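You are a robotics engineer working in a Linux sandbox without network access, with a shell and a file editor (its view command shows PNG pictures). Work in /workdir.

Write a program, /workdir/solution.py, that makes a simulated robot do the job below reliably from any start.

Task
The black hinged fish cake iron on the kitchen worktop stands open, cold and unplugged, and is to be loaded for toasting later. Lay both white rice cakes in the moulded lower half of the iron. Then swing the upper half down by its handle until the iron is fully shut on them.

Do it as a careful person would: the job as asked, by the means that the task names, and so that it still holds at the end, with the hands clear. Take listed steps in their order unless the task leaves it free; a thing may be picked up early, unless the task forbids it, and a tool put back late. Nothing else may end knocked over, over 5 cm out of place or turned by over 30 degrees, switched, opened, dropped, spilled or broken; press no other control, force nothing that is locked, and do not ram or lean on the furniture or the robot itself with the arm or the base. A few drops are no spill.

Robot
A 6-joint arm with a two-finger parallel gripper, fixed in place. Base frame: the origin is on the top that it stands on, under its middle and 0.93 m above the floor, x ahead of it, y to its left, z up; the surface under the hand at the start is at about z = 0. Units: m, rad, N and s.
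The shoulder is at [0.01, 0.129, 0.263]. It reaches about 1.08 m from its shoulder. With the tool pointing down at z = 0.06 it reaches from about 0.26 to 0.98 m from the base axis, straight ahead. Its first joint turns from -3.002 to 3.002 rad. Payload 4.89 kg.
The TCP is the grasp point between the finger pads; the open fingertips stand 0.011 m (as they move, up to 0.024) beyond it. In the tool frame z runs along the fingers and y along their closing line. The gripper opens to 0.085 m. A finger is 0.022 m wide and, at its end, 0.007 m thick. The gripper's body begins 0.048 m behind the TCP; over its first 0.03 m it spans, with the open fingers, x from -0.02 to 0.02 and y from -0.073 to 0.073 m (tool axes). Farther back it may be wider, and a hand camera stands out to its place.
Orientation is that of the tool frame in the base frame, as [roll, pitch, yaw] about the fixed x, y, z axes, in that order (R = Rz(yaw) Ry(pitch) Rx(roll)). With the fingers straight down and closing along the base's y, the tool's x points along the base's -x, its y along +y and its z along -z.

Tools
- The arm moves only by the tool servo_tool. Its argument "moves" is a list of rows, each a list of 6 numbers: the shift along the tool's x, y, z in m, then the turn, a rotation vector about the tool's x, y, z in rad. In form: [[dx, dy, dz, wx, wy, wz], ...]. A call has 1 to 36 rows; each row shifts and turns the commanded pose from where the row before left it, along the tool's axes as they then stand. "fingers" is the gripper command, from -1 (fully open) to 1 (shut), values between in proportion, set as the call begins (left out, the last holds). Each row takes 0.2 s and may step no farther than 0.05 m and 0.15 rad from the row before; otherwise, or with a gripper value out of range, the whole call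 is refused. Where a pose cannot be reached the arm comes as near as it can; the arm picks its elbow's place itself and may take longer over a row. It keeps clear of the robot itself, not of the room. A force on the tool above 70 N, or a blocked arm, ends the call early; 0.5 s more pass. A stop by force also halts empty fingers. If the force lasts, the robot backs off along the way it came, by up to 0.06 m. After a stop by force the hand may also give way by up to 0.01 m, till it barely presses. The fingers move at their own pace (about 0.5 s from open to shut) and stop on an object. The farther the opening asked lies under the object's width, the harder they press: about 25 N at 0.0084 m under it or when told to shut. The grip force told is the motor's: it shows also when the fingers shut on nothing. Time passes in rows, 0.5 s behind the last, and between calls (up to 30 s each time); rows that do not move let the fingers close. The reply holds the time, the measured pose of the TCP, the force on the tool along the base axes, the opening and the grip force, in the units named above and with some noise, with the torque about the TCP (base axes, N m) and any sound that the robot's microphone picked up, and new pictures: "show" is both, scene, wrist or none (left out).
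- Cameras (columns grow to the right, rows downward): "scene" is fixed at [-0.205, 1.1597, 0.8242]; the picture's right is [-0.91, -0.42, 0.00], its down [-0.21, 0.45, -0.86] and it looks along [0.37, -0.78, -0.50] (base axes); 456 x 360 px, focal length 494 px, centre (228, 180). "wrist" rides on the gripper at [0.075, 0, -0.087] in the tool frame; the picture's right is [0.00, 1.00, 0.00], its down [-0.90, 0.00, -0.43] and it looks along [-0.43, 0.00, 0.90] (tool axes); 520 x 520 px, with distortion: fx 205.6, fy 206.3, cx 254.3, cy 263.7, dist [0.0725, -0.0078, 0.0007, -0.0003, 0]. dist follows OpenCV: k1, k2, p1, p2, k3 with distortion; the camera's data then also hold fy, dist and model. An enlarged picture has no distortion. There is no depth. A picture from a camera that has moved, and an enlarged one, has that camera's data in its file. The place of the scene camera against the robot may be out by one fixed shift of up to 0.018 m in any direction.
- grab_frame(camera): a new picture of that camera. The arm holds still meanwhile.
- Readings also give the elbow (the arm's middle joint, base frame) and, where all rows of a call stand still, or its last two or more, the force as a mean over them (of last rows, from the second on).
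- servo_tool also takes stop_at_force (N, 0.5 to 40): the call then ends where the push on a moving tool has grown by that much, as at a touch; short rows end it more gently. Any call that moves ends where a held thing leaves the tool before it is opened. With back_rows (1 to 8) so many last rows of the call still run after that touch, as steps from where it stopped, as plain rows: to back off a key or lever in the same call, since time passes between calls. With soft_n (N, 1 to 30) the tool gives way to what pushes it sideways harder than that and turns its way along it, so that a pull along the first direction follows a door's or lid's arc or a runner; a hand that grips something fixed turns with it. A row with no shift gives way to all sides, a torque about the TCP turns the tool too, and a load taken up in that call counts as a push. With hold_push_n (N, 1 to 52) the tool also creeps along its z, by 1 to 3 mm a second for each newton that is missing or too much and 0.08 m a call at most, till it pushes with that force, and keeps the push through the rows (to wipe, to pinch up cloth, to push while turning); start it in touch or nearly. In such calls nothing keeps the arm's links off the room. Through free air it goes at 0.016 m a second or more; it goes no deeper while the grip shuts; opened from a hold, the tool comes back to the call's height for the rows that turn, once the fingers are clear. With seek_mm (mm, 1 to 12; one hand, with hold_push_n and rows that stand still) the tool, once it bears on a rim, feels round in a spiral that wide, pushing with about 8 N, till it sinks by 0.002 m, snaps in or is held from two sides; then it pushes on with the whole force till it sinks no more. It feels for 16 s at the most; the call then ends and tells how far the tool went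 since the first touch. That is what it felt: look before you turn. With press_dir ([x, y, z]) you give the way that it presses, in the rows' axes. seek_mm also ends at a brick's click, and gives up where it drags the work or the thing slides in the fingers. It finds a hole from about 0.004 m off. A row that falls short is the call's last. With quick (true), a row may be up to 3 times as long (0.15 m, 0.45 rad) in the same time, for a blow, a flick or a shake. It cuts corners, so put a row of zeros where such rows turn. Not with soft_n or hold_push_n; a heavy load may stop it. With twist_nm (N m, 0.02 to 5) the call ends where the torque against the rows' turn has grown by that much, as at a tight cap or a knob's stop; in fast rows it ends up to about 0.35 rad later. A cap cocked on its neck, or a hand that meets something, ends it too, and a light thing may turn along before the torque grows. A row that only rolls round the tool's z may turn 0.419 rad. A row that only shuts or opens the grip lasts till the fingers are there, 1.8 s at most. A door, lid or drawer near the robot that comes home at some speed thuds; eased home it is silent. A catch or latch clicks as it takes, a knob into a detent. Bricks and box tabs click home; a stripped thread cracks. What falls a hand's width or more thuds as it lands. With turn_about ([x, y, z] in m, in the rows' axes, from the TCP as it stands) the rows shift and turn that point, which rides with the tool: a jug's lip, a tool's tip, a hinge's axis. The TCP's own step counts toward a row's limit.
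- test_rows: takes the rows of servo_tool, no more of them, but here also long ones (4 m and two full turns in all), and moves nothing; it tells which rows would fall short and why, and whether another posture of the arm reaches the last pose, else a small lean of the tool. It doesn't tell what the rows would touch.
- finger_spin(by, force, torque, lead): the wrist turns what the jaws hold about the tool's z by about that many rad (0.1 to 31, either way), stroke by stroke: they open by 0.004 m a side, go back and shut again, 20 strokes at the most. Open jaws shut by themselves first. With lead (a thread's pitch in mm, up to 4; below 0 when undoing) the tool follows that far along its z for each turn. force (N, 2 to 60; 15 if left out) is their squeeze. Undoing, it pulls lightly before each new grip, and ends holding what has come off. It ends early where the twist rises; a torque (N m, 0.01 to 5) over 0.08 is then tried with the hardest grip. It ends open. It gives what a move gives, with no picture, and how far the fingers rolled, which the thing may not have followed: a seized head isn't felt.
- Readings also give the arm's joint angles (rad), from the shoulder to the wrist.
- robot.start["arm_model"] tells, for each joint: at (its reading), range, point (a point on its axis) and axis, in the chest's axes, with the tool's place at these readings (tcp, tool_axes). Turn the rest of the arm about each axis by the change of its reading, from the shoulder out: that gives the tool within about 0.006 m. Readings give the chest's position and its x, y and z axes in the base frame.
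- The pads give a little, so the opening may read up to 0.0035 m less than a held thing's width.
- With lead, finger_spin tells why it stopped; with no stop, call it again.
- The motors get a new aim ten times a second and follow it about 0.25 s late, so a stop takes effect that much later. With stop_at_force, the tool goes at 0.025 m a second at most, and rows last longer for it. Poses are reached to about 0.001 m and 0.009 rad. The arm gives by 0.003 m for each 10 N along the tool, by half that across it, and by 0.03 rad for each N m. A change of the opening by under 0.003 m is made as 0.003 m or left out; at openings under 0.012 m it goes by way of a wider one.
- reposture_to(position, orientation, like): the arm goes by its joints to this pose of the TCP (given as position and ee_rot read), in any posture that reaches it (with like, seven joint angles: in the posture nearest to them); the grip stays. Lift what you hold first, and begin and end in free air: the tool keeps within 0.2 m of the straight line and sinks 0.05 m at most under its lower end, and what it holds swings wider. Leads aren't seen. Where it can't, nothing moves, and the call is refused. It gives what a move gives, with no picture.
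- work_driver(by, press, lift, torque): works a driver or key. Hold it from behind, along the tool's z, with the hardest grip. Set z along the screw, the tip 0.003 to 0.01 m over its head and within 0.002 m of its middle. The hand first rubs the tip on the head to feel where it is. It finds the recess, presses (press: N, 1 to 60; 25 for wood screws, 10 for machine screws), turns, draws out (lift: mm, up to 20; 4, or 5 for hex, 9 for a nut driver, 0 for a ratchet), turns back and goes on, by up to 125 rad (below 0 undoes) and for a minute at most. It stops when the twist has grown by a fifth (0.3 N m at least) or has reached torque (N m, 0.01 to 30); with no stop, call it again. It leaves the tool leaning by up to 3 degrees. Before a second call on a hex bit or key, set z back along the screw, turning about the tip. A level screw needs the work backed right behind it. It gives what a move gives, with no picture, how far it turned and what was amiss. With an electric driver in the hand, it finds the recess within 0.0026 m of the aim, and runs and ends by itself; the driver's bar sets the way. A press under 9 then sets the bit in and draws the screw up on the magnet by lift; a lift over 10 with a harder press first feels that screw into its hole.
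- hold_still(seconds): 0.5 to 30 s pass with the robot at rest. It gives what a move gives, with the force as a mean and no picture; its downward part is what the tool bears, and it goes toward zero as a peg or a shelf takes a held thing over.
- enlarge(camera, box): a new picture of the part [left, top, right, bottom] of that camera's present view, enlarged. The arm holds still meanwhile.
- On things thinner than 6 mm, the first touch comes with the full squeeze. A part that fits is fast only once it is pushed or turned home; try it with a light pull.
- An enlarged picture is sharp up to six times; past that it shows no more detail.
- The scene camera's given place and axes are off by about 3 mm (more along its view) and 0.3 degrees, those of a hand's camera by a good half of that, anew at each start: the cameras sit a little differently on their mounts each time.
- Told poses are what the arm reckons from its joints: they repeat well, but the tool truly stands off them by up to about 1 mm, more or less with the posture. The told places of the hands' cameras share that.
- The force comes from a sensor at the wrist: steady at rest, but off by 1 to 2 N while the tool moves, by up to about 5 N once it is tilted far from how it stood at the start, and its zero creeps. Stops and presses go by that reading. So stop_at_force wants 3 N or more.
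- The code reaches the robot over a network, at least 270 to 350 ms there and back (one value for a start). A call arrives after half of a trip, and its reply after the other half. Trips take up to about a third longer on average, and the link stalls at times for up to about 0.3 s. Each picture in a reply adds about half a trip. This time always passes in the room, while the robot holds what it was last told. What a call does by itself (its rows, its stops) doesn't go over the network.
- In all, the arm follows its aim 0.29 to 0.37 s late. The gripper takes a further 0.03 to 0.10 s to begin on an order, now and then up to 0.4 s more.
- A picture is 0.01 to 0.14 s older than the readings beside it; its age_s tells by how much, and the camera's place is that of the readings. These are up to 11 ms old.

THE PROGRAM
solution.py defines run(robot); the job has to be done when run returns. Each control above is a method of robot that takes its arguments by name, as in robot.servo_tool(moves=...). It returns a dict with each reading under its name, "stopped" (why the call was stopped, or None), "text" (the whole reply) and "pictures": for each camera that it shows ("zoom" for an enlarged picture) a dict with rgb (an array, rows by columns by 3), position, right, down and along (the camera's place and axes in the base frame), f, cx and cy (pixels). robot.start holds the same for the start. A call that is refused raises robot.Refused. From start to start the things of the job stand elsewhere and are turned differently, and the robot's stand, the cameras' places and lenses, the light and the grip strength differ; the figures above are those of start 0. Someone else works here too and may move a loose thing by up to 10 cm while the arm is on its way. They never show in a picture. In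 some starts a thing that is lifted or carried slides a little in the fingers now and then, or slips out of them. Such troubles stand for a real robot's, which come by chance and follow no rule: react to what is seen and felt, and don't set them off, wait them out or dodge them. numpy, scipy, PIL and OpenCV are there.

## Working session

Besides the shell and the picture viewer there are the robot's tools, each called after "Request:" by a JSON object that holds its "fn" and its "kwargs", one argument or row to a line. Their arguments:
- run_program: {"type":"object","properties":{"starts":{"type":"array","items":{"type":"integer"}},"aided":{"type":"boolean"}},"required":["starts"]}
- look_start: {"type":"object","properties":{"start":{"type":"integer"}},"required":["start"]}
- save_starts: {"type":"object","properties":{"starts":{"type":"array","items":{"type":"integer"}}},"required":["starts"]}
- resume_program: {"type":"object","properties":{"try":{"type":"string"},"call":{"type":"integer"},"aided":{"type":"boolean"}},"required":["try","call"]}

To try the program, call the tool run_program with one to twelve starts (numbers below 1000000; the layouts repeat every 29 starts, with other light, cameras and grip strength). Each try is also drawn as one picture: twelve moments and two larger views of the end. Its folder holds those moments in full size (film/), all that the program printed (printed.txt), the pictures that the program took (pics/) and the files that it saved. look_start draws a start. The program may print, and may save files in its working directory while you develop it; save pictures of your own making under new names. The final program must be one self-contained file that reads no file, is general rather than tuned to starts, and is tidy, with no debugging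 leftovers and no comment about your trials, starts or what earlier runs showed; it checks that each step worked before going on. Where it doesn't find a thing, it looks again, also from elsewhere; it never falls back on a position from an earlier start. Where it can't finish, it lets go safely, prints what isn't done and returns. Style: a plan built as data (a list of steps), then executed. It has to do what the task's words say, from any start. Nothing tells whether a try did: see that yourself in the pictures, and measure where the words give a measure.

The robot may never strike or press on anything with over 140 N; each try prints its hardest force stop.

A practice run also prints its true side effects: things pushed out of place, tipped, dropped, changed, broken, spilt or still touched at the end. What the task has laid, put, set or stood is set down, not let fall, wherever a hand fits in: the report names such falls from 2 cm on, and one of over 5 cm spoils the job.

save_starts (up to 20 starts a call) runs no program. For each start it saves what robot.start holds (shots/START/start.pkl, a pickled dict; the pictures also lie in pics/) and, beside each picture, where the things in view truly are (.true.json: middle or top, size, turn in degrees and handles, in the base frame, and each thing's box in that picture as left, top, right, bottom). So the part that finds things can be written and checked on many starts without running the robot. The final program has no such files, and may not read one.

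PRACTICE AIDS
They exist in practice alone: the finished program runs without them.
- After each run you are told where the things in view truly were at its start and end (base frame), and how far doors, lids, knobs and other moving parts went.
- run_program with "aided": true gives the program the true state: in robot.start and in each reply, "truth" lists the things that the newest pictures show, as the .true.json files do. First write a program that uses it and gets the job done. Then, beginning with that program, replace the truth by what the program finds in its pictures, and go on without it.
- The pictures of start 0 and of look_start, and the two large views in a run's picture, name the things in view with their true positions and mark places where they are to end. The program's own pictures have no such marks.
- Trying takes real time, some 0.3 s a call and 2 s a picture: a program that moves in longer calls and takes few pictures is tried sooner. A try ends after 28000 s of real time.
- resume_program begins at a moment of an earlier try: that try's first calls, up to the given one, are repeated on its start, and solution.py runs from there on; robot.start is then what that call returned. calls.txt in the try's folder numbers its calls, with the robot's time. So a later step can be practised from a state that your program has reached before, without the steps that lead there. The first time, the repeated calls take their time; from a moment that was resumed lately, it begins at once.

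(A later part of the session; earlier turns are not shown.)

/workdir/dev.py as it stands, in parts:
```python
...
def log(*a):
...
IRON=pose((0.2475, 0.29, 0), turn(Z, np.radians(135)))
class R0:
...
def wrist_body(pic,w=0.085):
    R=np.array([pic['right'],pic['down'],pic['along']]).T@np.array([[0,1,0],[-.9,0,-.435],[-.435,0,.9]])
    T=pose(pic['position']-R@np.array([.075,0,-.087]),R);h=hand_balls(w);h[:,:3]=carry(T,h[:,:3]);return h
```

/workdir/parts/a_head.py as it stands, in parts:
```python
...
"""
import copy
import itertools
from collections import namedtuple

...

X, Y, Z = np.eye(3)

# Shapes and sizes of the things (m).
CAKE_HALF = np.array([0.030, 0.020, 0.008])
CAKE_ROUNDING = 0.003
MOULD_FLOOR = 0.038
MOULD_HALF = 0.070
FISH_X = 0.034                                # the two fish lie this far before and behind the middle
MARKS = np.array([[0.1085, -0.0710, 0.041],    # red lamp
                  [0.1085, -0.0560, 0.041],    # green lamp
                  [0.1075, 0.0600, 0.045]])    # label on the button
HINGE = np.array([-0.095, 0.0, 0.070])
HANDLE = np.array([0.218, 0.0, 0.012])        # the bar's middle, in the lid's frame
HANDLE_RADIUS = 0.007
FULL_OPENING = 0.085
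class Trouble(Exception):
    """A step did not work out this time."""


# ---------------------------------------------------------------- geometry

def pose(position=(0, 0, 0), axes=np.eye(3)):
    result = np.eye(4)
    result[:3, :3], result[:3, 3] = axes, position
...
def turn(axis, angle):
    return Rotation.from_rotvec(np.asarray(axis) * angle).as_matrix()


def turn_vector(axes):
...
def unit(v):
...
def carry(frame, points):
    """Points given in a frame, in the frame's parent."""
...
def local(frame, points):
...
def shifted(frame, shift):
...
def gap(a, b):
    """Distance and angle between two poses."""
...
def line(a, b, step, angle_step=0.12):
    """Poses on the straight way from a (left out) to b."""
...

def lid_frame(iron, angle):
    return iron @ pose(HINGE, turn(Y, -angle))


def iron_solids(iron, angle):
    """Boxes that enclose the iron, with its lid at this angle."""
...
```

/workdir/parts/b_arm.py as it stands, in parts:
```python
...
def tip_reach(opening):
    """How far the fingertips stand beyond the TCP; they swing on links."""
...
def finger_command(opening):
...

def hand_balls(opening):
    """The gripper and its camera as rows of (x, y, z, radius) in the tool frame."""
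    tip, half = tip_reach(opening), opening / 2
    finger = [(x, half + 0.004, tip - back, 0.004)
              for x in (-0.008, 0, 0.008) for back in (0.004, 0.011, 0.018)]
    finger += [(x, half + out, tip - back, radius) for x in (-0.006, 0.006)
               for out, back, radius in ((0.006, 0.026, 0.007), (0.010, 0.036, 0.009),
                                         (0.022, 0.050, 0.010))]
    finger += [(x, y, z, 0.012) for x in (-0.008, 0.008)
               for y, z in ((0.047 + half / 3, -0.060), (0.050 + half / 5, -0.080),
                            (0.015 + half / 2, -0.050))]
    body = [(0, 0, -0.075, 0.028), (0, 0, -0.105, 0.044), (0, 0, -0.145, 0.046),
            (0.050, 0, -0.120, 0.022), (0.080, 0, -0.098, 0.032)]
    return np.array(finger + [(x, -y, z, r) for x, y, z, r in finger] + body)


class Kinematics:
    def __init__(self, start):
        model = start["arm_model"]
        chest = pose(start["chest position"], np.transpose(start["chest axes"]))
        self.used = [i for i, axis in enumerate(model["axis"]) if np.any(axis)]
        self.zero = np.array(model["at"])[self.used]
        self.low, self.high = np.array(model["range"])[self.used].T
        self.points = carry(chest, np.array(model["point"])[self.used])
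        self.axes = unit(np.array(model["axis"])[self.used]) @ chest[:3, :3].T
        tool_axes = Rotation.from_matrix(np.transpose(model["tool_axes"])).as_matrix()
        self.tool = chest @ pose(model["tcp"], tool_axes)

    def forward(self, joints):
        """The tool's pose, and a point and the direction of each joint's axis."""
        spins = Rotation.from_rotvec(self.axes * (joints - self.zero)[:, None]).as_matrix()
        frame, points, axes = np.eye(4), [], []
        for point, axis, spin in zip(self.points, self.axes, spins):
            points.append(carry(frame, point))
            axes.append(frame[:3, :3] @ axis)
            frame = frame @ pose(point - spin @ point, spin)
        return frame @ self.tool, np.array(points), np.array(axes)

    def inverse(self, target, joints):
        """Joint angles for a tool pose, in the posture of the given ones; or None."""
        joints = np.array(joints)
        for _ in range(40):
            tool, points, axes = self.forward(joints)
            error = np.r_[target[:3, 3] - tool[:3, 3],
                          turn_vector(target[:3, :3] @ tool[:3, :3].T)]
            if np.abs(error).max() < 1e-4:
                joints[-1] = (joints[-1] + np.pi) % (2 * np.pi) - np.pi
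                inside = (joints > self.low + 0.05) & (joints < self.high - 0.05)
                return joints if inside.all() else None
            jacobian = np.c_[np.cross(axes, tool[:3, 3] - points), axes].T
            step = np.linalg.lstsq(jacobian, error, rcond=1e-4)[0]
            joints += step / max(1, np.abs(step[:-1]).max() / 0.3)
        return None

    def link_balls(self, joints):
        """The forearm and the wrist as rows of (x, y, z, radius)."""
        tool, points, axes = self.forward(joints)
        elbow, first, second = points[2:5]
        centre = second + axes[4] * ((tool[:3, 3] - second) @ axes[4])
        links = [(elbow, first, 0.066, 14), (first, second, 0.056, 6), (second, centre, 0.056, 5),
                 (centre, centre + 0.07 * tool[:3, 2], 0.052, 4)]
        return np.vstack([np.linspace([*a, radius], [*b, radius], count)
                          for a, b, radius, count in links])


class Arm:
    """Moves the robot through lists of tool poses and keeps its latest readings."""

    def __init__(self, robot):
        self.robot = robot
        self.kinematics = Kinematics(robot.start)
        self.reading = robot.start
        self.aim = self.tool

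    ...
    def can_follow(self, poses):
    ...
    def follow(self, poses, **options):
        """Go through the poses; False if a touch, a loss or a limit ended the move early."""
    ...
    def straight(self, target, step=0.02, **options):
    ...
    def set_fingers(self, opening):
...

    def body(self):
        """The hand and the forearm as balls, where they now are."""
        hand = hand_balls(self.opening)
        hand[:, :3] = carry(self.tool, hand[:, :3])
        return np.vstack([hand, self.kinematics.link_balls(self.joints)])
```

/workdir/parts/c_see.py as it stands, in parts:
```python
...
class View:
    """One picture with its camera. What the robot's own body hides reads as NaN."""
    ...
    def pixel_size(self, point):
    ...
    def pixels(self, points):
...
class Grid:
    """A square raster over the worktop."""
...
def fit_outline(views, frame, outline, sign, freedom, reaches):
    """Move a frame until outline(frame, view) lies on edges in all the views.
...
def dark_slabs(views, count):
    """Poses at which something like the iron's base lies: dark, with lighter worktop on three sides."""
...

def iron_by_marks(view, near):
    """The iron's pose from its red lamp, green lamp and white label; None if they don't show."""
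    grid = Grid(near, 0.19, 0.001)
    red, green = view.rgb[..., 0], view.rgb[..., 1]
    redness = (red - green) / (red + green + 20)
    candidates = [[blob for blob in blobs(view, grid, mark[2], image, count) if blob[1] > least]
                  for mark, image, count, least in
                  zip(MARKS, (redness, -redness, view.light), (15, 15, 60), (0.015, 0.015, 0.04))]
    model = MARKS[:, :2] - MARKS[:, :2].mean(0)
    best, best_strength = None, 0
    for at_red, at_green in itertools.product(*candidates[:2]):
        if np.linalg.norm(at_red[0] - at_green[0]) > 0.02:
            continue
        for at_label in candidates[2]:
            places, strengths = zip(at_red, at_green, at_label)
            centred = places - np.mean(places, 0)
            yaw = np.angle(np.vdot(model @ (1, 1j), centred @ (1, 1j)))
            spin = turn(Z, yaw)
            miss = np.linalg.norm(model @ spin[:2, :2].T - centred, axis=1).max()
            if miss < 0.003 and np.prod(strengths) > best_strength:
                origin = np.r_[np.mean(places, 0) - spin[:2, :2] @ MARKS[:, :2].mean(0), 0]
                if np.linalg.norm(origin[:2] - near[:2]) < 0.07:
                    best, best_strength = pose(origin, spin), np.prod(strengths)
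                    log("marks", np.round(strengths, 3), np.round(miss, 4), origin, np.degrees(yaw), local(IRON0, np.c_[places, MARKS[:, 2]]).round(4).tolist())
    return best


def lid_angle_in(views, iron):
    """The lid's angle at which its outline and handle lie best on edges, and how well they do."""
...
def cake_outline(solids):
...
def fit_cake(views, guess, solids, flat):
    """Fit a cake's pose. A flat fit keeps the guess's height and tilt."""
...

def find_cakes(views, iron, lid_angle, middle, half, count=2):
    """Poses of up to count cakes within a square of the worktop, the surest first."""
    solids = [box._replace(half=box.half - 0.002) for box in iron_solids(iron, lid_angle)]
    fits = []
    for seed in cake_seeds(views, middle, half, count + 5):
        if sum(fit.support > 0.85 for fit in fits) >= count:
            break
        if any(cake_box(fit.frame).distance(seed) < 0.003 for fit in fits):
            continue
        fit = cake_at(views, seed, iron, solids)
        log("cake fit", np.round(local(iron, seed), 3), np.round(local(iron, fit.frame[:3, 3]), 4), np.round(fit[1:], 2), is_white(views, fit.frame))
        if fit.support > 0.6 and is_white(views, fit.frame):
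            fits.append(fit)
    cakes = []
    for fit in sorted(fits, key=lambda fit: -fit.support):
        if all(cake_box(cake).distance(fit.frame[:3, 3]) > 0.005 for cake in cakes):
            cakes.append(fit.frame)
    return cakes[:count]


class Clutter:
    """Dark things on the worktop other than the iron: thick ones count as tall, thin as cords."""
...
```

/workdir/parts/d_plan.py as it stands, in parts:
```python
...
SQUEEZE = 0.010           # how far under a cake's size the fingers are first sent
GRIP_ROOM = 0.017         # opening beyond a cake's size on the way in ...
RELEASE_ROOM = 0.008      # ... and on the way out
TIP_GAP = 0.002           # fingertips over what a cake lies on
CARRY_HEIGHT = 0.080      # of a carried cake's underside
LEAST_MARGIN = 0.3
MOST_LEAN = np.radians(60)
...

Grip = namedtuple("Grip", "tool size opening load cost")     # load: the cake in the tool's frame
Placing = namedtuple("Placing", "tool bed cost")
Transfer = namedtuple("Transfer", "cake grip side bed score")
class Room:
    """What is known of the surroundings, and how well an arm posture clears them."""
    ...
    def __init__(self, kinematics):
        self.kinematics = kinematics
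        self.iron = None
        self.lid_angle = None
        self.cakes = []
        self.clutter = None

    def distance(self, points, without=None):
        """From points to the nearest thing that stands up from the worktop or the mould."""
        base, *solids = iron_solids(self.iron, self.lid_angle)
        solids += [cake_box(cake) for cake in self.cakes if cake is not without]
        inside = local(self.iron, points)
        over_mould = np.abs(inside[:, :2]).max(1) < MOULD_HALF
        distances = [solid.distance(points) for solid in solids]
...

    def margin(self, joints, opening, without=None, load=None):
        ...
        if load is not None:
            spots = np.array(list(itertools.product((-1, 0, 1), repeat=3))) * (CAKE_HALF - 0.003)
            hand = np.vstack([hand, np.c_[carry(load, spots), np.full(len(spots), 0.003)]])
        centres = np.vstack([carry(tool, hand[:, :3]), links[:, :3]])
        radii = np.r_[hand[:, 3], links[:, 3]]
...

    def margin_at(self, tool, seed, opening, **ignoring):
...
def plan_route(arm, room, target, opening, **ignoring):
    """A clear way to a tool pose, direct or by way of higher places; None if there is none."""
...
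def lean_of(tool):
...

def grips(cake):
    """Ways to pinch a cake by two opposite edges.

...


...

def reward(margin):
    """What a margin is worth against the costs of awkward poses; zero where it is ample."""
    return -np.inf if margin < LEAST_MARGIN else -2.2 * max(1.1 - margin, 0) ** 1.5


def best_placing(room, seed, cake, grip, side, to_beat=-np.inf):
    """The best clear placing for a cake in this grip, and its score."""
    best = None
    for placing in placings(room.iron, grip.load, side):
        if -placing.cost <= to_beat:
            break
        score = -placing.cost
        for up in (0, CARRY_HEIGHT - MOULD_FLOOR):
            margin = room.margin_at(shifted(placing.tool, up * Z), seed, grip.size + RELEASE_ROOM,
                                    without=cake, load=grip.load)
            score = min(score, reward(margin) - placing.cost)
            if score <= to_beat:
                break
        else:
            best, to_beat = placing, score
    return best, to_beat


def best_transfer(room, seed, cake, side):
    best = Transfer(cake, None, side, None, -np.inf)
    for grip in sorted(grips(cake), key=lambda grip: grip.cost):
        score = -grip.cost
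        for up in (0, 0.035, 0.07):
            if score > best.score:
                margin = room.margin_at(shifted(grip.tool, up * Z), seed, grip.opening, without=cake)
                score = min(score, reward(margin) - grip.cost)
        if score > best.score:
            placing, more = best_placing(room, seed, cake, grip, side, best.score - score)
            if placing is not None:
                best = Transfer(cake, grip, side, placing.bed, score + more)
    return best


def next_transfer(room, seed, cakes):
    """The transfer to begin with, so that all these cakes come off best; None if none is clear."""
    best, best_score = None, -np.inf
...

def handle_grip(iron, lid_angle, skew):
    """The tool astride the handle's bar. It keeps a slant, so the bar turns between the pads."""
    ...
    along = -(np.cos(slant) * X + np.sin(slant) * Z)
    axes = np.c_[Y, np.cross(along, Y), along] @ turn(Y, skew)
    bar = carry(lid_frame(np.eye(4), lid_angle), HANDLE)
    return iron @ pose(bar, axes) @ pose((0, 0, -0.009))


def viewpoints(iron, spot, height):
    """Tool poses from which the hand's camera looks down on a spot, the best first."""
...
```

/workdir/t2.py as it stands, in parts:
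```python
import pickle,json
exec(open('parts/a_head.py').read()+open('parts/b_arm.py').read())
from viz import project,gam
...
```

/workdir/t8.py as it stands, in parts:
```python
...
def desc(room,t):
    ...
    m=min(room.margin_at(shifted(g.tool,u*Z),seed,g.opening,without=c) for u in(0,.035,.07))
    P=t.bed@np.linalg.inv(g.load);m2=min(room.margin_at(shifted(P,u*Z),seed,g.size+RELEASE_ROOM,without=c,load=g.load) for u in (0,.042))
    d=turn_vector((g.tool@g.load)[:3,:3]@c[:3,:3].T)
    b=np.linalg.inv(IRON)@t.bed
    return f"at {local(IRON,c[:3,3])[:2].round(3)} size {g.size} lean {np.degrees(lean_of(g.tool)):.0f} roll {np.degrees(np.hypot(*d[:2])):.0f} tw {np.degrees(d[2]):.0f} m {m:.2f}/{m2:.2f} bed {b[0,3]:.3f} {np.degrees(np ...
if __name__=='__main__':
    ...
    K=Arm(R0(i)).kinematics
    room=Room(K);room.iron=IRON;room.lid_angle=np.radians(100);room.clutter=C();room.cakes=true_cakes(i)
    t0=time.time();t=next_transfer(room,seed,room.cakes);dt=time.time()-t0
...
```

```bash
cd /workdir; python - <<'E'
s=open('parts/d_plan.py').read()
a=s.index('def grips'); b=s.index('def handle_grip')
new='''def reward(margin):
    """What a margin is worth against the costs of awkward poses; zero where it is ample."""
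    return -np.inf if margin < LEAST_MARGIN else -2.2 * max(1.1 - margin, 0) ** 1.5


def best_of(choices, margins, to_beat):
    """The choice whose tightest margin and cost give the highest score, and that score."""
    best = None
    for choice in sorted(choices, key=lambda choice: choice.cost):
        if -choice.cost <= to_beat:
            break
        score = 0
        for margin in margins(choice):
            score = min(score, reward(margin) - choice.cost)
            if score <= to_beat:
                break
        else:
            best, to_beat = choice, score
    return best, to_beat


def pinches(cake, across, size, lean):
    """Grips on two opposite edges of a cake, the tool leaning about its closing line.

    Where room is short the hand may come a little rolled or twisted:
    the cake then lines up with the pads as they close.
    """
    middle, half_height = cake[:3, 3], np.abs(cake[2, :3]) @ CAKE_HALF
    down = unit(across * across[2] - Z)
    sideways = np.cross(across, down)
    square = turn(across, lean) @ np.c_[sideways, across, down]
    for roll, twist in np.radians(ROLLS_AND_TWISTS):
        askew = turn(down, twist) @ turn(sideways, roll)
        axes = askew @ square
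        tips = 0.011 * abs(axes[2, 0]) + (size / 2 + 0.002) * abs(axes[2, 1])
        beyond_middle = min((half_height - TIP_GAP - tips) / -axes[2, 2], 0.008)
        tool = pose(middle + (beyond_middle - tip_reach(size - SQUEEZE)) * axes[:, 2], axes)
        if lean_of(tool) < MOST_LEAN:
            yield Grip(tool, size, min(size + GRIP_ROOM + 0.025 * abs(twist), FULL_OPENING),
                       np.linalg.inv(tool) @ pose(middle, askew @ cake[:3, :3]),
                       0.75 * lean_of(tool) ** 2 + 500 * size * roll ** 2 + 4 * twist ** 2)


def placings(iron, load, side):
    """Tool poses that lay a held cake on the front (side 1) or the rear (side -1) fish."""
    for heading, over, askew, tilt in itertools.product(
            (np.pi / 2, -np.pi / 2), (0, np.pi), np.radians([0, -20, 20, -45, 45]), np.radians([0, 8, 15])):
        level = turn(Z, heading + askew) @ turn(X, over)
        axes = turn(Y, tilt) @ level
        place = np.array([side * (FISH_X - 0.009 * abs(askew)), 0, MOULD_FLOOR])
        tool = iron @ pose(place + Z * (np.abs(axes[2]) @ CAKE_HALF), axes) @ np.linalg.inv(load)
        if lean_of(tool) < MOST_LEAN:
            yield Placing(tool, iron @ pose(place + Z * CAKE_HALF[2], level),
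                          0.75 * lean_of(tool) ** 2 + 1.6 * np.sqrt(abs(askew)) + 2.5 * tilt)


def best_placing(room, seed, cake, grip, side, to_beat=WORST_SCORE):
    return best_of(placings(room.iron, grip.load, side), lambda placing: (
        room.margin_at(shifted(placing.tool, up * Z), seed, grip.size + RELEASE_ROOM,
                       without=cake, load=grip.load)
        for up in (0, CARRY_HEIGHT - MOULD_FLOOR)), to_beat)


def best_transfer(room, seed, cake, side, to_beat=WORST_SCORE):
    """The best way to move a cake onto one fish; None if there is none that beats the score."""
    best = None
    for lean, axis, sign in itertools.product(LEANS, (0, 1), (1, -1)):
        across = sign * cake[:3, axis]
        if abs(across[2]) > 0.6 or -0.75 * lean ** 2 <= to_beat:
            continue
        grip, grip_score = best_of(pinches(cake, across, 2 * CAKE_HALF[axis], lean), lambda grip: (
            room.margin_at(shifted(grip.tool, up * Z), seed, grip.opening, without=cake)
            for up in (0, 0.035, 0.07)), to_beat)
        if grip is not None:
            placing, score = best_placing(room, seed, cake, grip, side, to_beat - grip_score)
            if placing is not None:
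                to_beat = grip_score + score
                best = Transfer(cake, grip, side, placing.bed, to_beat)
    return best


def next_transfer(room, seed, cakes):
    """The transfer to begin with so that these cakes come off best; None if none is clear."""
    firsts = [best_transfer(room, seed, cake, side) for cake in cakes for side in (-1, 1)]
    best, best_score = None, -np.inf
    for first in sorted(filter(None, firsts), key=lambda transfer: -transfer.score):
        later = copy.copy(room)
        later.cakes = [first.bed if cake is first.cake else cake for cake in room.cakes]
        score = first.score
        for cake in cakes:
            if cake is not first.cake:
                second = best_transfer(later, seed, cake, -first.side, max(best_score - score, WORST_SCORE))
                score += second.score if second else 2 * WORST_SCORE
        if score > best_score:
            best, best_score = first, score
    return best


'''
s=s[:a]+new+s[b:]
a=s.index('ASKEW = ');b=s.index('Grip = named')
s=s[:a]+'''WORST_SCORE = -5.0
LEANS = np.radians(sorted(range(-56, 57, 8), key=lambda lean: abs(abs(lean) - 24)))
ROLLS_AND_TWISTS = [(12, 0), (-12, 0), *itertools.product((0, 6, -6), (0, 15, -15))]

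'''+s[b:]
s=s.replace('''            spots = np.array(list(itertools.product((-1, 0, 1), repeat=3))) * (CAKE_HALF - 0.003)
            hand = np.vstack([hand, np.c_[carry(load, spots), np.full(len(spots), 0.003)]])
''','''            spots = carry(load, CUBE * (CAKE_HALF - CAKE_ROUNDING))
            hand = np.vstack([hand, np.c_[spots, np.full(len(spots), CAKE_ROUNDING)]])
''')
s=s.replace("        base, *solids = iron_solids(self.iron, self.lid_angle)\n","        base, *solids = self.solids\n")
s=s.replace('''        self.lid_angle = None
        self.cakes = []
        self.clutter = None
''','''        self.lid_angle = None
        self.solids = []
        self.cakes = []
        self.clutter = None

    def set_iron(self, iron, lid_angle):
        self.iron, self.lid_angle = iron, lid_angle
        self.solids = iron_solids(iron, lid_angle)
''')
open('parts/d_plan.py','w').write(s)
h=open('parts/a_head.py').read()
h=h.replace('''    return Rotation.from_rotvec(np.asarray(axis) * angle).as_matrix()''','''    return cv2.Rodrigues(np.asarray(axis, float) * angle)[0]''')
h=h.replace("X, Y, Z = np.eye(3)\n","X, Y, Z = np.eye(3)\nCUBE = np.array(list(itertools.product((-1, 0, 1), repeat=3)))\n")
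h=h.replace("import itertools\n","import functools\nimport itertools\n")
open('parts/a_head.py','w').write(h)
b=open('parts/b_arm.py').read()
b=b.replace("def hand_balls","@functools.lru_cache(maxsize=32)\ndef hand_balls")
b=b.replace('''        hand = hand_balls(self.opening)
        hand[:, :3] = carry(self.tool, hand[:, :3])
        return np.vstack([hand, self.kinematics.link_balls(self.joints)])''','''        hand = hand_balls(self.opening)
        return np.vstack([np.c_[carry(self.tool, hand[:, :3]), hand[:, 3]],
                          self.kinematics.link_balls(self.joints)])''')
a=b.index('        self.points = carry(chest');c=b.index('class Arm')
b=b[:a]+'''        points = carry(chest, np.array(model["point"])[self.used])
        axes = unit(np.array(model["axis"])[self.used]) @ chest[:3, :3].T
        self.lines = np.stack([np.c_[points, np.ones(len(points))], np.c_[axes, np.zeros(len(axes))]], -1)
        self.twists = np.zeros((len(axes), 4, 4))
        self.twists[:, :3, :3] = np.cross(np.eye(3), axes[:, None])
        self.twists[:, :3, 3] = np.cross(points, axes)
        tool_axes = Rotation.from_matrix(np.transpose(model["tool_axes"])).as_matrix()
        self.tool = chest @ pose(model["tcp"], tool_axes)

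    def forward(self, joints):
        """The tool's pose, and a point and the direction of each joint's axis."""
        angles = (joints - self.zero)[:, None, None]
        spins = np.eye(4) + np.sin(angles) * self.twists + (1 - np.cos(angles)) * self.twists @ self.twists
        frames = np.array(list(itertools.accumulate(spins, np.matmul)))
        lines = frames @ self.lines
        return frames[-1] @ self.tool, lines[:, :3, 0], lines[:, :3, 1]

    def inverse(self, target, joints):
        """Joint angles for a tool pose, in the posture of the given ones; or None."""
        joints = np.array(joints)
        for _ in range(25):
            tool, points, axes = self.forward(joints)
            error = np.concatenate([target[:3, 3] - tool[:3, 3],
                                    cv2.Rodrigues(target[:3, :3] @ tool[:3, :3].T)[0][:, 0]])
            if np.abs(error).max() < 1e-4:
                joints[-1] = (joints[-1] + np.pi) % (2 * np.pi) - np.pi
                inside = (joints > self.low + 0.05) & (joints < self.high - 0.05)
                return joints if inside.all() else None
            jacobian = np.hstack([np.cross(axes, tool[:3, 3] - points), axes]).T
            step = np.linalg.solve(jacobian.T @ jacobian + 1e-6 * np.eye(len(joints)), jacobian.T @ error)
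            joints += step / max(1, np.abs(step[:-1]).max() / 0.5)
        return None

    def link_balls(self, joints):
        """The forearm and the wrist as rows of (x, y, z, radius)."""
        tool, points, axes = self.forward(joints)
        elbow, first, second = points[2:5]
        centre = second + axes[4] * ((tool[:3, 3] - second) @ axes[4])
        links = [(elbow, first, 0.066, 14), (first, second, 0.056, 6), (second, centre, 0.056, 5),
                 (centre, centre + 0.07 * tool[:3, 2], 0.052, 4)]
        return np.vstack([[*a, radius] + np.outer(np.arange(count) / (count - 1), [*(b - a), 0])
                          for a, b, radius, count in links])


'''+b[c:]
open('parts/b_arm.py','w').write(b)
d=open('dev.py').read()
d=d.replace("h=hand_balls(w);","h=hand_balls(w).copy();")
open('dev.py','w').write(d)
t=open('t8.py').read()
t=t.replace("room.iron=IRON;room.lid_angle=np.radians(100)","room.set_iron(IRON,np.radians(100))")
t=t.replace("P=t.bed@np.linalg.inv(g.load);","P=best_placing(room,seed,c,g,t.side)[0].tool;").replace("s {t.score","tilt {np.degrees(np.arccos(min(1,abs((P@g.load)[2,2])))):.0f} s {t.score")
open('t8.py','w').write(t)
E
python - <<'E'
from dev import *
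a=Arm(R0(3));K=a.kinematics
print(gap(K.forward(a.joints)[0],a.tool))
q=a.joints+[.3,.2,-.2,.1,.2,1];T=K.forward(q)[0];print(K.inverse(T,a.joints)-q)
import json,re
print([l[:400] for l in open('runs/006_start0/log.txt')][2])
E
timeout 500 python t8.py
```

```text
(np.float64(0.0006847545848177611), np.float64(0.0007380857149151582))
[ 0. -0.  0.  0. -0. -0.]
can True [0.77907375 0.37698863 2.04585528 2.42279998 1.57073269 2.34992257]

0 4.0s at [ 0.058 -0.178] size 0.06 lean 16 roll 0 tw -0 m 2.44/1.10 bed 0.034 90 tilt 0 s -0.12 | at [-0.053 -0.186] size 0.06 lean 40 roll 0 tw 0 m 1.44/0.95 bed -0.034 -90 tilt 0 s -0.86
1 10.2s at [-0.02  -0.181] size 0.06 lean 32 roll 6 tw -0 m 0.84/1.39 bed -0.034 90 tilt 0 s -1.09 | at [ 0.07 -0.15] size 0.04 lean 17 roll 6 tw -0 m 2.12/0.73 bed 0.031 -70 tilt 0 s -1.79
2 7.1s at [ 0.106 -0.204] size 0.06 lean 16 roll 0 tw -0 m 2.54/1.10 bed 0.034 -90 tilt 0 s -0.12 | at [-0.036 -0.201] size 0.06 lean 32 roll 6 tw 15 m 0.58/1.39 bed -0.034 -90 tilt 0 s -1.91
3 4.8s at [ 0.065 -0.176] size 0.06 lean 16 roll 0 tw -0 m 2.54/1.10 bed 0.034 90 tilt 0 s -0.12 | at [-0.033 -0.166] size 0.06 lean 32 roll 0 tw -0 m 0.85/1.18 bed -0.034 -90 tilt 0 s -0.75
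4 3.3s at [ 0.087 -0.277] size 0.06 lean 16 roll 0 tw 0 m 2.55/1.10 bed 0.034 -90 tilt 0 s -0.12 | at [ 0.005 -0.178] size 0.06 lean 32 roll 0 tw -0 m 1.87/1.18 bed -0.034 90 tilt 0 s -0.47
5 3.6s at [ 0.1   -0.252] size 0.06 lean 16 roll 0 tw 0 m 2.55/1.10 bed 0.034 -90 tilt 0 s -0.12 | at [ 0.005 -0.192] size 0.06 lean 32 roll 0 tw 15 m 1.28/1.18 bed -0.034 90 tilt 0 s -0.74
6 6.4s at [ 0.109 -0.221] size 0.06 lean 16 roll 0 tw -0 m 2.55/1.10 bed 0.034 -90 tilt 0 s -0.12 | at [-0.051 -0.178] size 0.06 lean 32 roll 0 tw 15 m 0.70/1.18 bed -0.034 90 tilt 0 s -1.30
7 5.0s at [ 0.085 -0.234] size 0.06 lean 16 roll 0 tw 0 m 2.41/1.10 bed 0.034 90 tilt 0 s -0.12 | at [ 0.036 -0.156] size 0.04 lean 16 roll 0 tw 0 m 1.12/0.65 bed -0.034 -90 tilt 15 s -1.50
8 3.4s at [ 0.092 -0.272] size 0.06 lean 16 roll 0 tw 0 m 2.55/1.10 bed 0.034 90 tilt 0 s -0.12 | at [-0.01  -0.155] size 0.06 lean 32 roll 0 tw -0 m 1.04/1.18 bed -0.034 -90 tilt 0 s -0.50
9 3.8s at [ 0.09  -0.248] size 0.06 lean 16 roll 0 tw 0 m 2.55/1.10 bed 0.034 90 tilt 0 s -0.12 | at [ 0.023 -0.145] size 0.06 lean 32 roll 0 tw -0 m 1.13/1.18 bed -0.034 90 tilt 0 s -0.47
10 5.2s at [-0.007 -0.164] size 0.06 lean 32 roll 0 tw 0 m 1.50/1.18 bed -0.034 90 tilt 0 s -0.47 | at [ 0.074 -0.157] size 0.06 lean 17 roll 6 tw -15 m 1.09/1.19 bed 0.034 -90 tilt 0 s -0.73
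11 4.5s at [ 0.085 -0.15 ] size 0.06 lean 16 roll 0 tw -0 m 1.81/1.10 bed 0.034 90 tilt 0 s -0.12 | at [-0.047 -0.15 ] size 0.06 lean 40 roll 6 tw -15 m 0.77/1.15 bed -0.034 90 tilt 0 s -1.76
12 7.0s at [-0.035 -0.188] size 0.04 lean 32 roll 0 tw 0 m 1.30/1.10 bed -0.027 135 tilt 0 s -1.89 | at [ 0.065 -0.151] size 0.06 lean 16 roll 0 tw -0 m 0.89/1.02 bed 0.034 -90 tilt 0 s -0.38
13 3.4s at [ 0.101 -0.2  ] size 0.06 lean 16 roll 0 tw -0 m 2.54/1.10 bed 0.034 -90 tilt 0 s -0.12 | at [ 0.014 -0.188] size 0.06 lean 32 roll 0 tw 0 m 1.90/1.18 bed -0.034 -90 tilt 0 s -0.47
14 3.5s at [ 0.093 -0.273] size 0.06 lean 16 roll 0 tw 0 m 2.55/1.10 bed 0.034 -90 tilt 0 s -0.12 | at [ 0.031 -0.155] size 0.06 lean 32 roll 0 tw 0 m 1.26/1.18 bed -0.034 90 tilt 0 s -0.47
15 4.5s at [ 0.084 -0.186] size 0.06 lean 16 roll 0 tw -0 m 1.44/1.10 bed 0.034 -90 tilt 0 s -0.12 | at [ 0.007 -0.176] size 0.06 lean 32 roll 6 tw -0 m 1.14/1.39 bed -0.034 90 tilt 0 s -0.80
16 4.7s at [ 0.104 -0.203] size 0.06 lean 32 roll 0 tw 0 m 1.72/1.18 bed -0.034 -90 tilt 0 s -0.47 | at [ 0.095 -0.271] size 0.06 lean 16 roll 0 tw 0 m 2.55/1.10 bed 0.034 90 tilt 0 s -0.12
17 2.5s at [ 0.083 -0.272] size 0.06 lean 16 roll 0 tw 0 m 2.55/1.10 bed 0.034 90 tilt 0 s -0.12 | at [ 0.027 -0.142] size 0.06 lean 32 roll 0 tw 0 m 1.12/1.18 bed -0.034 90 tilt 0 s -0.47
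18 2.7s at [ 0.105 -0.215] size 0.06 lean 16 roll 0 tw -0 m 1.44/1.10 bed 0.034 90 tilt 0 s -0.12 | at [ 0.016 -0.178] size 0.06 lean 32 roll 0 tw -0 m 0.99/1.18 bed -0.034 90 tilt 0 s -0.55
19 2.1s at [ 0.1   -0.181] size 0.06 lean 16 roll 0 tw -0 m 2.02/1.10 bed 0.034 90 tilt 0 s -0.12 | at [-0.005 -0.168] size 0.06 lean 32 roll 0 tw 0 m 1.86/1.18 bed -0.034 90 tilt 0 s -0.47
20 3.1s at [ 0.099 -0.277] size 0.06 lean 16 roll 0 tw -0 m 2.55/1.10 bed 0.034 -90 tilt 0 s -0.12 | at [ 0.025 -0.143] size 0.06 lean 32 roll 0 tw 15 m 1.11/1.18 bed -0.034 90 tilt 0 s -0.74
21 4.4s at [-0.024 -0.156] size 0.04 lean 32 roll 0 tw 0 m 1.69/1.10 bed -0.027 135 tilt 0 s -1.89 | at [ 0.091 -0.233] size 0.06 lean 16 roll 0 tw 0 m 2.55/1.02 bed 0.034 -90 tilt 0 s -0.17
22 4.7s at [-0.004 -0.164] size 0.04 lean 24 roll 0 tw 0 m 1.23/1.12 bed -0.027 -135 tilt 0 s -1.68 | at [ 0.104 -0.271] size 0.06 lean 16 roll 0 tw -0 m 2.55/1.01 bed 0.034 -90 tilt 0 s -0.17
23 6.4s at [ 0.101 -0.26 ] size 0.06 lean 16 roll 0 tw 0 m 2.55/1.10 bed 0.034 -90 tilt 0 s -0.12 | at [ 0.07 -0.15] size 0.04 lean 17 roll 6 tw -0 m 2.11/0.59 bed -0.034 -90 tilt 8 s -1.51
24 6.5s at [ 0.106 -0.218] size 0.06 lean 16 roll 0 tw -0 m 2.54/1.10 bed 0.034 90 tilt 0 s -0.12 | at [ 0.03  -0.164] size 0.06 lean 32 roll 6 tw -15 m 0.94/1.39 bed -0.034 90 tilt 0 s -1.22
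25 5.1s at [ 0.084 -0.235] size 0.06 lean 16 roll 0 tw 0 m 2.55/1.10 bed 0.034 90 tilt 0 s -0.12 | at [ 0.002 -0.175] size 0.06 lean 32 roll 6 tw -0 m 0.89/1.39 bed -0.034 -90 tilt 0 s -1.01
26 3.7s at [ 0.097 -0.172] size 0.06 lean 16 roll 0 tw 0 m 1.09/1.10 bed 0.034 90 tilt 0 s -0.12 | at [-0.006 -0.166] size 0.06 lean 32 roll 0 tw -0 m 1.72/1.18 bed -0.034 -90 tilt 0 s -0.47
27 6.6s at [ 0.097 -0.274] size 0.06 lean 16 roll 0 tw -0 m 2.55/1.10 bed 0.034 90 tilt 0 s -0.12 | at [ 0.061 -0.152] size 0.04 lean 17 roll 6 tw 0 m 2.07/0.59 bed -0.034 90 tilt 8 s -1.51
28 3.1s at [ 0.094 -0.206] size 0.06 lean 16 roll 0 tw 0 m 2.52/1.10 bed 0.034 90 tilt 0 s -0.12 | at [ 0.001 -0.176] size 0.06 lean 32 roll 0 tw -0 m 1.20/1.18 bed -0.034 90 tilt 0 s -0.47
```

```bash
cd /workdir; cat > parts/e_job.py <<'E'


# ---------------------------------------------------------------- the job

LOOK_HEIGHT = 0.21
LOOKOUTS = [(0.05, -0.18, 0), (0.05, 0.16, 0), (0.0, -0.30, 0), (0.12, -0.08, 0)]    # in the iron's frame
HANDLE_OPENING = 0.040
STAND_OFF = pose((0, 0, -0.06))
HOLDING = 1.2             # least grip force (N) that means something is between the pads
FIRM_ENOUGH = 2.6         # grip force (N) that carries a cake without a dent


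class Job:
    def __init__(self, robot):
        self.arm = Arm(robot)
        self.room = Room(self.arm.kinematics)
        self.way_out = None       # where the hand backs off to from among things
        self.taken = None         # the cake that the hand has closed on, and the grip

    # Moving

    def travel(self, targets, opening=None, **ignoring):
        """Go to the first of these tool poses to which there is a clear way."""
        fingers = {"fingers": finger_command(opening)} if opening else {}
        for target in targets:
            route = plan_route(self.arm, self.room, target, opening or self.arm.opening, **ignoring)
            if route:
                require(self.arm.follow(route, **fingers), "the move was cut short")
                return
        raise Trouble("there is no clear way for the arm")

    def look_down(self, spot, height=LOOK_HEIGHT):
        self.travel(viewpoints(self.room.iron, spot, height), FULL_OPENING)
        return self.arm.view()

    def let_go(self):
        """Put back a cake that is still held, loosen the fingers and back off."""
        arm, taken, self.taken = self.arm, self.taken, None
        if taken and arm.squeeze > HOLDING:
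            cake, grip = taken
            self.back_off()
            with contextlib.suppress(Trouble):
                self.travel([grip.tool @ pose() + 0], without=cake, load=grip.load)
            self.lower(grip.tool)
        if arm.squeeze > HOLDING:
            arm.set_fingers(arm.opening + 2 * RELEASE_ROOM)
        self.back_off()

    def back_off(self):
        if self.way_out is not None:
            self.arm.straight(self.way_out, step=0.012)
            self.way_out = None

    # Looking

    def spot_iron(self):
        """Find the iron from afar, swinging the hand's camera round until it shows."""
        arm, room = self.arm, self.room
        if room.iron is not None:
            self.travel(viewpoints(room.iron, carry(room.iron, 0.1 * X), 0.36), FULL_OPENING)
        home = arm.aim
        for swing in (0, 1.0, -1.0):
            if swing:
                require(arm.straight(home @ pose(axes=turn(Z, swing))), "the move was cut short")
            views = {camera: arm.view(camera) for camera in ("wrist", "scene")}
            for slab in dark_slabs(list(views.values()), 3):
                middle = slab[:3, 3]
                close_ups = [arm.close_up(camera, view, middle + 0.1 * Z, 0.24)
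                             for camera, view in views.items()]
                for view in close_ups:
                    iron = iron_by_marks(view, middle, 0.07)
                    if iron is not None:
                        log("spotted", iron_error(iron), lid_angle_in(close_ups, iron))
                        room.set_iron(iron, np.radians(100))
                        return
        raise Trouble("the iron is not to be seen")

    def survey(self):
        """Place the iron exactly, then look from other places until both cakes have shown."""
        room = self.room
        room.cakes = []
        views = [self.look_down(carry(room.iron, 0.05 * X))]
        iron = iron_by_marks(views[0], room.iron[:3, 3], 0.12)
        if iron is None:
            self.spot_iron()
            raise Trouble("the iron was not where it had been seen")
        log("iron", iron_error(iron))
        room.set_iron(iron, room.lid_angle)
        cakes = find_cakes(views, room)
        loose = [cake[:3, 3] for cake in cakes if not is_laid(iron, cake)]
        for spot in [np.mean(loose, 0)] * bool(loose) + list(carry(iron, LOOKOUTS)):
            views.append(self.look_down(spot))
            cakes = max(cakes, find_cakes(views[-2:], room), key=len) if len(cakes) < 0 else find_cakes(views[-2:], room)
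            if len(cakes) == 2:
                break
        room.cakes, room.clutter = cakes, Clutter(views, iron)
        log("cakes", [cake_words(iron, cake) for cake in cakes])

    def sees_iron_and_cakes(self):
        require(self.room.iron is not None, "the iron has not been found")
        self.survey()
        return self.room.lid_angle > np.radians(80) and len(self.room.cakes) == 2

    def has_laid(self, count):
        self.survey()
        return sum(is_laid(self.room.iron, cake) for cake in self.room.cakes) >= count

    # The cakes

    def lay_cake(self):
        room = self.room
        loose = [cake for cake in room.cakes if not is_laid(room.iron, cake)]
        require(loose, "no loose rice cake is to be seen")
        transfer = next_transfer(room, self.arm.joints, loose)
        require(transfer, "there is no room to move a rice cake")
        log("transfer", transfer.score, transfer.side, transfer.grip.size, np.degrees(lean_of(transfer.grip.tool)))
        self.pick_up(transfer.cake, transfer.grip)
        self.set_down(transfer.side)

    def pick_up(self, cake, grip):
        arm = self.arm
        self.travel([shifted(grip.tool, 0.07 * Z)], grip.opening)
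        self.way_out = arm.aim
        require(arm.straight(shifted(grip.tool, 0.03 * Z)), "the move was cut short")
        seen = fit_cake([arm.view()], cake, self.room.solids, True)
        distance, angle = gap(seen.frame, cake)
        log("hover", cake_words(self.room.iron, seen.frame), seen[1:], distance, angle)
        require(seen.support > 0.6 and distance < 0.008 and angle < 0.15, "the rice cake has been moved")
        grip = grip._replace(tool=seen.frame @ np.linalg.inv(cake) @ grip.tool)
        require(arm.follow(line(arm.aim, shifted(grip.tool, 0.024 * Z), 0.01)
                           + line(shifted(grip.tool, 0.024 * Z), grip.tool, 0.0024), stop_at_force=4),
                "the fingers met something beside the rice cake")
        for under in SQUEEZE + np.array([-0.003, 0, 0.003, 0.006]):
            arm.set_fingers(grip.size - under)
            if arm.squeeze > FIRM_ENOUGH:
                break
        self.taken = cake, grip
        require(arm.squeeze > HOLDING, "the fingers found no rice cake")
        self.way_out = shifted(grip.tool, max(CARRY_HEIGHT - underside(cake), 0.02) * Z)
        self.back_off()
        require(arm.squeeze > HOLDING, "the rice cake slipped out")

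    def set_down(self, side):
        arm, room = self.arm, self.room
        cake, grip = self.taken
        for _ in range(3):
            placing, _ = best_placing(room, arm.joints, cake, grip, side)
            require(placing, "there is no room for the rice cake in the mould")
            self.travel([shifted(placing.tool, (CARRY_HEIGHT - MOULD_FLOOR) * Z)], without=cake, load=grip.load)
            load = load_in(arm.view(), arm.tool, grip.load)
            require(arm.squeeze > HOLDING, "the rice cake slipped out")
            distance, angle = gap(load, grip.load)
            if distance < 0.004 and angle < 0.1:
                break
            break
            grip = grip._replace(load=load)
        self.way_out = arm.aim
        self.lower(placing.tool)
        self.taken = None
        arm.set_fingers(grip.size + RELEASE_ROOM)
        self.way_out = shifted(self.way_out, 0.015 * Z)
        self.back_off()

    def lower(self, tool):
        """Bring a held cake down gently till it rests."""
        near = shifted(tool, 0.012 * Z)
        self.arm.follow(line(self.arm.aim, near, 0.005) + line(near, shifted(tool, -0.001 * Z), 0.0015),
                        stop_at_force=3)

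    # The lid

    def shut_lid(self):
        arm, room = self.arm, self.room
        self.travel([handle_grip(room.iron, room.lid_angle) @ STAND_OFF], HANDLE_OPENING)
        self.way_out = arm.aim
        log("lid before", lid_angle_in([arm.view()], room.iron))
        swing = [handle_grip(room.iron, angle) for angle in np.linspace(room.lid_angle, np.radians(6), 36)]
        closing = [handle_grip(room.iron, angle) for angle in np.radians(np.linspace(6, -4, 18))]
        require(arm.can_follow(swing + closing), "the arm cannot follow the lid's arc")
        require(arm.straight(swing[0], step=0.005, stop_at_force=6), "the fingers met something by the handle")
        arm.set_fingers(0)
        require(abs(arm.opening - 2 * HANDLE_RADIUS) < 0.004, "the fingers missed the handle")
        try:
            require(arm.follow(swing[1:]), "the lid's swing was cut short")
            arm.follow(closing, stop_at_force=8)
        finally:
            self.way_out = arm.tool @ STAND_OFF
            room.set_iron(room.iron, lid_angle_at(room.iron, arm.tool))
        log("lid felt", np.degrees(room.lid_angle))
        arm.set_fingers(0.030)
        self.back_off()

    def lid_is_shut(self):
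        room = self.room
        views = [self.arm.view()]
        views.append(self.look_down(carry(room.iron, (0.10, -0.15, 0))))
        log("lid after", lid_angle_in(views[:1], room.iron), lid_angle_in(views[1:], room.iron), lid_angle_in(views, room.iron))
        return room.lid_angle < np.radians(1.5)


Step = namedtuple("Step", "words act check tries")

PLAN = [
    Step("find the open iron and both rice cakes", Job.spot_iron, Job.sees_iron_and_cakes, 3),
    Step("lay the first rice cake in the mould", Job.lay_cake, lambda job: job.has_laid(1), 8),
    Step("lay the second rice cake in the mould", Job.lay_cake, lambda job: job.has_laid(2), 8),
    Step("swing the lid shut by its handle and take the hand clear", Job.shut_lid, Job.lid_is_shut, 3),
]


def attempt(job, work):
    """The result of a piece of work; None, with the hand freed, if it ran into trouble."""
    try:
        return work(job)
    except (Trouble, job.arm.robot.Refused) as trouble:
        print(f"  trouble: {trouble}")
        log("TROUBLE", trouble)
        with contextlib.suppress(Trouble, job.arm.robot.Refused):
            job.let_go()
        return None


def run(robot):
    job = Job(robot)
    for number, step in enumerate(PLAN):
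        for _ in range(step.tries):
            attempt(job, step.act)
            if attempt(job, step.check):
                print(f"done: {step.words}")
                break
        else:
            print("NOT done: " + "; ".join(left.words for left in PLAN[number:]))
            return
E
python - <<'E'
h=open('parts/a_head.py').read()
h=h.replace("import copy\n","import contextlib\nimport copy\n")
h=h.replace('''    """A step did not work out this time."""
''','''    """A step did not work out this time."""


def require(condition, complaint):
    if not condition:
        raise Trouble(complaint)
''')
h=h.replace('''def lid_frame(''','''def underside(cake):
    return cake[2, 3] - np.abs(cake[2, :3]) @ CAKE_HALF


def is_laid(iron, cake):
    """Whether a cake lies flat on the mould's floor, in its front or its rear half."""
    corners = local(iron, carry(cake, CUBE * (CAKE_HALF - CAKE_ROUNDING)))
    flat = abs(cake[2, 2]) > np.cos(np.radians(9)) and abs(underside(cake) - MOULD_FLOOR) < 0.007
    in_one_half = corners[:, 0].min() > -0.012 or corners[:, 0].max() < 0.012
    return flat and in_one_half and np.abs(corners[:, :2]).max() < MOULD_HALF + 0.002


def lid_frame(''')
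open('parts/a_head.py','w').write(h)
b=open('parts/b_arm.py').read()
b=b.replace('''    def body(self):''','''    def close_up(self, camera, view, middle, half):
        """An enlarged view of a place, of which this camera has just given a whole view."""
        size = np.array(view.light.shape[::-1])
        reach = np.minimum(half / view.pixel_size(middle) * size / size.min(), size / 2)
        centre = np.clip(np.nan_to_num(view.pixels(middle)), reach, size - reach)
        box = np.r_[centre - reach, centre + reach].astype(int).tolist()
        return View(self.robot.enlarge(camera=camera, box=box)["pictures"]["zoom"], self.body())

    def body(self):''')
open('parts/b_arm.py','w').write(b)
c=open('parts/c_see.py').read()
c=c.replace("def iron_by_marks(view, near):","def iron_by_marks(view, near, within):").replace("grid = Grid(near, 0.19, 0.001)","grid = Grid(near, within + 0.14, 0.001)").replace("near[:2]) < 0.07:","near[:2]) < within:")
c=c.replace("(0.015, 0.015, 0.04))]","(0.03, 0.03, 0.04))]")
c=c.replace('''log("marks", np.round(strengths, 3), np.round(miss, 4), origin, np.degrees(yaw), local(IRON0, np.c_[places, MARKS[:, 2]]).round(4).tolist())''','''log("marks", np.round(strengths, 3), np.round(miss, 4), iron_error(best))''')
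c=c.replace('''def find_cakes(views, iron, lid_angle, middle, half, count=2):
    """Poses of up to count cakes within a square of the worktop, the surest first."""
    solids = [box._replace(half=box.half - 0.002) for box in iron_solids(iron, lid_angle)]
''','''def load_in(view, tool, load):
    """A held cake's pose in the tool's frame, as seen; it can slide and turn between the pads."""
    freedom = np.kron(np.eye(2), tool[:3, :3]) * [0.01, 0.002, 0.005, 0.08, 0.15, 0.08]
    fit = fit_outline([view], tool @ load, cake_outline([]), -1, freedom, (0.012, 0.008, 0.005, 0.003, 0.002))
    seen = np.linalg.inv(tool) @ fit.frame
    log("in hand", fit[1:], (seen[:3, 3] - load[:3, 3]).round(4), np.degrees(turn_vector(seen[:3, :3] @ load[:3, :3].T)).round(1))
    return seen if fit.support > 0.7 else load


def find_cakes(views, room, count=2):
    """Poses of up to count cakes in and around the iron, the surest first."""
    iron, middle, half = room.iron, room.iron[:3, 3], 0.45
    solids = [box._replace(half=box.half - 0.002) for box in room.solids]
''')
open('parts/c_see.py','w').write(c)
d=open('parts/d_plan.py').read()
d=d.replace("def handle_grip(iron, lid_angle, skew):","def handle_grip(iron, lid_angle):").replace("turn(Y, skew)","turn(Y, np.radians(15))")
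d=d.replace("    return iron @ pose(bar, axes) @ pose((0, 0, -0.009))\n",'''    return iron @ pose(bar, axes) @ pose(-BAR_IN_HAND)


def lid_angle_at(iron, tool):
    """The lid's angle when its handle is held by the tool at this pose."""
    x, _, z = local(iron, carry(tool, BAR_IN_HAND)) - HINGE
    return np.arctan2(z, x) - np.arctan2(HANDLE[2], HANDLE[0])
''').replace("LEAST_MARGIN = 0.3","BAR_IN_HAND = 0.009 * Z\nLEAST_MARGIN = 0.3")
open('parts/d_plan.py','w').write(d)
e=open('parts/e_job.py').read()
e=e.replace("self.travel([grip.tool @ pose() + 0], without=cake, load=grip.load)","self.travel([lifted(cake, grip)], without=cake, load=grip.load)")
e=e.replace("self.way_out = shifted(grip.tool, max(CARRY_HEIGHT - underside(cake), 0.02) * Z)","self.way_out = lifted(cake, grip)")
e=e.replace("cakes = max(cakes, find_cakes(views[-2:], room), key=len) if len(cakes) < 0 else find_cakes(views[-2:], room)","cakes = find_cakes(views[-2:], room)")
e=e.replace("class Job:",'''def lifted(cake, grip):
    return shifted(grip.tool, max(CARRY_HEIGHT - underside(cake), 0.02) * Z)


class Job:''')
open('parts/e_job.py','w').write(e)
E
cat > parts/z_dev.py <<'E'


def log(*items):
    text = " ".join(str(i) for i in items)
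    text = " | ".join(l for l in text.split("\n") if not l.startswith(("chest", "elbow", "joints allow", "ee_rot")))
    with open("log.txt", "a") as f:
        f.write(text.replace("np.float64", "") + "\n")


IRON0 = pose((0.2475, 0.29, 0), turn(Z, np.radians(135)))


def iron_error(T):
    d = np.linalg.inv(IRON0) @ T
    return np.r_[d[:2, 3] * 1000, np.degrees(np.arctan2(d[1, 0], d[0, 0]))].round(1)


def cake_words(iron, c):
    return f"base {c[:3, 3].round(4)} yaw {np.degrees(np.arctan2(c[1, 0], c[0, 0])):.0f} tilt {np.degrees(np.arccos(min(1, abs(c[2, 2])))):.0f} iron {local(iron, c[:3, 3])[:2].round(4)}"


_view_init, _count = View.__init__, [0]


def _dumping_init(self, picture, body):
    import pickle
    _view_init(self, picture, body)
    meta = {k: v for k, v in picture.items() if k != "rgb"}
    png = cv2.imencode(".png", np.ascontiguousarray(picture["rgb"]))[1]
    with open("views.pkl", "ab") as f:
        pickle.dump((meta, png, body), f)
    log("VIEW", _count[0])
    _count[0] += 1


View.__init__ = _dumping_init
E
cat > build.sh <<'E'
cd /workdir/parts; cat a_head.py b_arm.py c_see.py d_plan.py e_job.py z_dev.py > ../solution.py; python -m py_compile ../solution.py
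E
sh build.sh; df -h /workdir | tail -1
```

```text
/dev/vda        252G  1.5G   80G   2% /
```

Request:
{"fn": "run_program", "kwargs": {
  "starts": [0],
  "aided": true
}}

```text
start 0: the program ran to its end; ended at 148 s after 64 calls; force stops 0; side effects: none; picture: runs/008_start0/film.png
truly, at the start (base frame, m): rice cake middle [0.332, 0.457, 0.008], turned 180.0 degrees; fish cake iron top [0.247, 0.29, 0.038], turned -135.0 degrees; rice cake middle [0.416, 0.384, 0.008], turned 41.0 degrees; fish cake iron lid middle [0.333, 0.205, 0.168], turned to 100.0 degrees (shut 0.0, open 100.0); left wall cupboard door middle [0.467, 0.171, 0.76], turned to 0.0 degrees (shut 0.0, open 92.0); kettle lid middle [0.504, 0.306, 0.174], turned -135.0 degrees; toaster oven door middle [0.364, 0.05, 0.123], turned to -0.0 degrees (shut 0.0, open 88.0); middle wall cupboard door middle [0.242, -0.054, 0.76], turned to 0.0 degrees (shut 0.0, open 92.0); toaster oven heat dial middle [0.228, -0.074, 0.16], turned to 0.0 degrees (shut 0.0, open 210.0); fish cake iron cord middle [0.4, 0.215, 0.03]
truly, at the end (base frame, m): rice cake middle [0.222, 0.316, 0.046], turned -135.0 degrees; fish cake iron top [0.247, 0.29, 0.038], turned -135.0 degrees; rice cake middle [0.271, 0.266, 0.046], turned 46.0 degrees; fish cake iron lid middle [0.244, 0.294, 0.078], turned to -0.0 degrees (shut 0.0, open 100.0); fish cake iron middle [0.24, 0.297, 0.035], turned -135.0 degrees; fish cake iron bake button middle [0.129, 0.323, 0.042], slid to -0.0 (shut 0.0, open 0.003); kettle lid middle [0.504, 0.306, 0.174], turned -135.0 degrees; electric kettle middle [0.5, 0.302, 0.092], turned -135.0 degrees; kettle base cord middle [0.516, 0.418, 0.008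]; fish cake iron cord middle [0.4, 0.215, 0.03]; kettle base middle [0.504, 0.306, 0.006], turned -135.0 degrees; electric kettle switch middle [0.556, 0.358, 0.029], turned to 0.1 degrees (shut 0.0, open 18.0); fish cake iron plug middle [0.445, 0.177, 0.015], turned -135.0 degrees; kettle base plug middle [0.626, 0.322, 0.01], turned 45.0 degrees; toaster oven door middle [0.364, 0.05, 0.123], turned to -0.0 degrees (shut 0.0, open 88.0)
truly, parts that move: fish cake iron lid turns from 0 (shut) to 100 (open) degrees: 100 at the start, -0 to 100 on the way, -0 at the end; left wall cupboard door turns from 0 (shut) to 92 (open) degrees: 0 at the start, 0 to 0 on the way, 0 at the end; toaster oven door turns from 0 (shut) to 88 (open) degrees: -0 at the start, -0 to -0 on the way, -0 at the end; middle wall cupboard door turns from 0 (shut) to 92 (open) degrees: 0 at the start, 0 to 0 on the way, 0 at the end; toaster oven heat dial turns from 0 (shut) to 210 (open) degrees: 0 at the start, 0 to 0 on the way, 0 at the end; fish cake iron bake button slides from 0 (shut) to 3 (open) mm: -0 at the start, -0 to -0 on the way, -0 at the end; electric kettle switch turns from 0 (shut) to 18 (open) degrees: 0.1 at the start, 0.1 to 0.1 on the way, 0.1 at the end; toaster oven timer dial turns from 0 (shut) to 270 (open) degrees: 0 at the start, 0 to 0 on the way, 0 at the end
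done: find the open iron and both rice cakes
done: lay the first rice cake in the mould
  return _methods._mean(a, axis=axis, dtype=dtype,
  ret = ret.dtype.type(ret / rcount)
done: lay the second rice cake in the mould
done: swing the lid shut by its handle and take the hand clear
```

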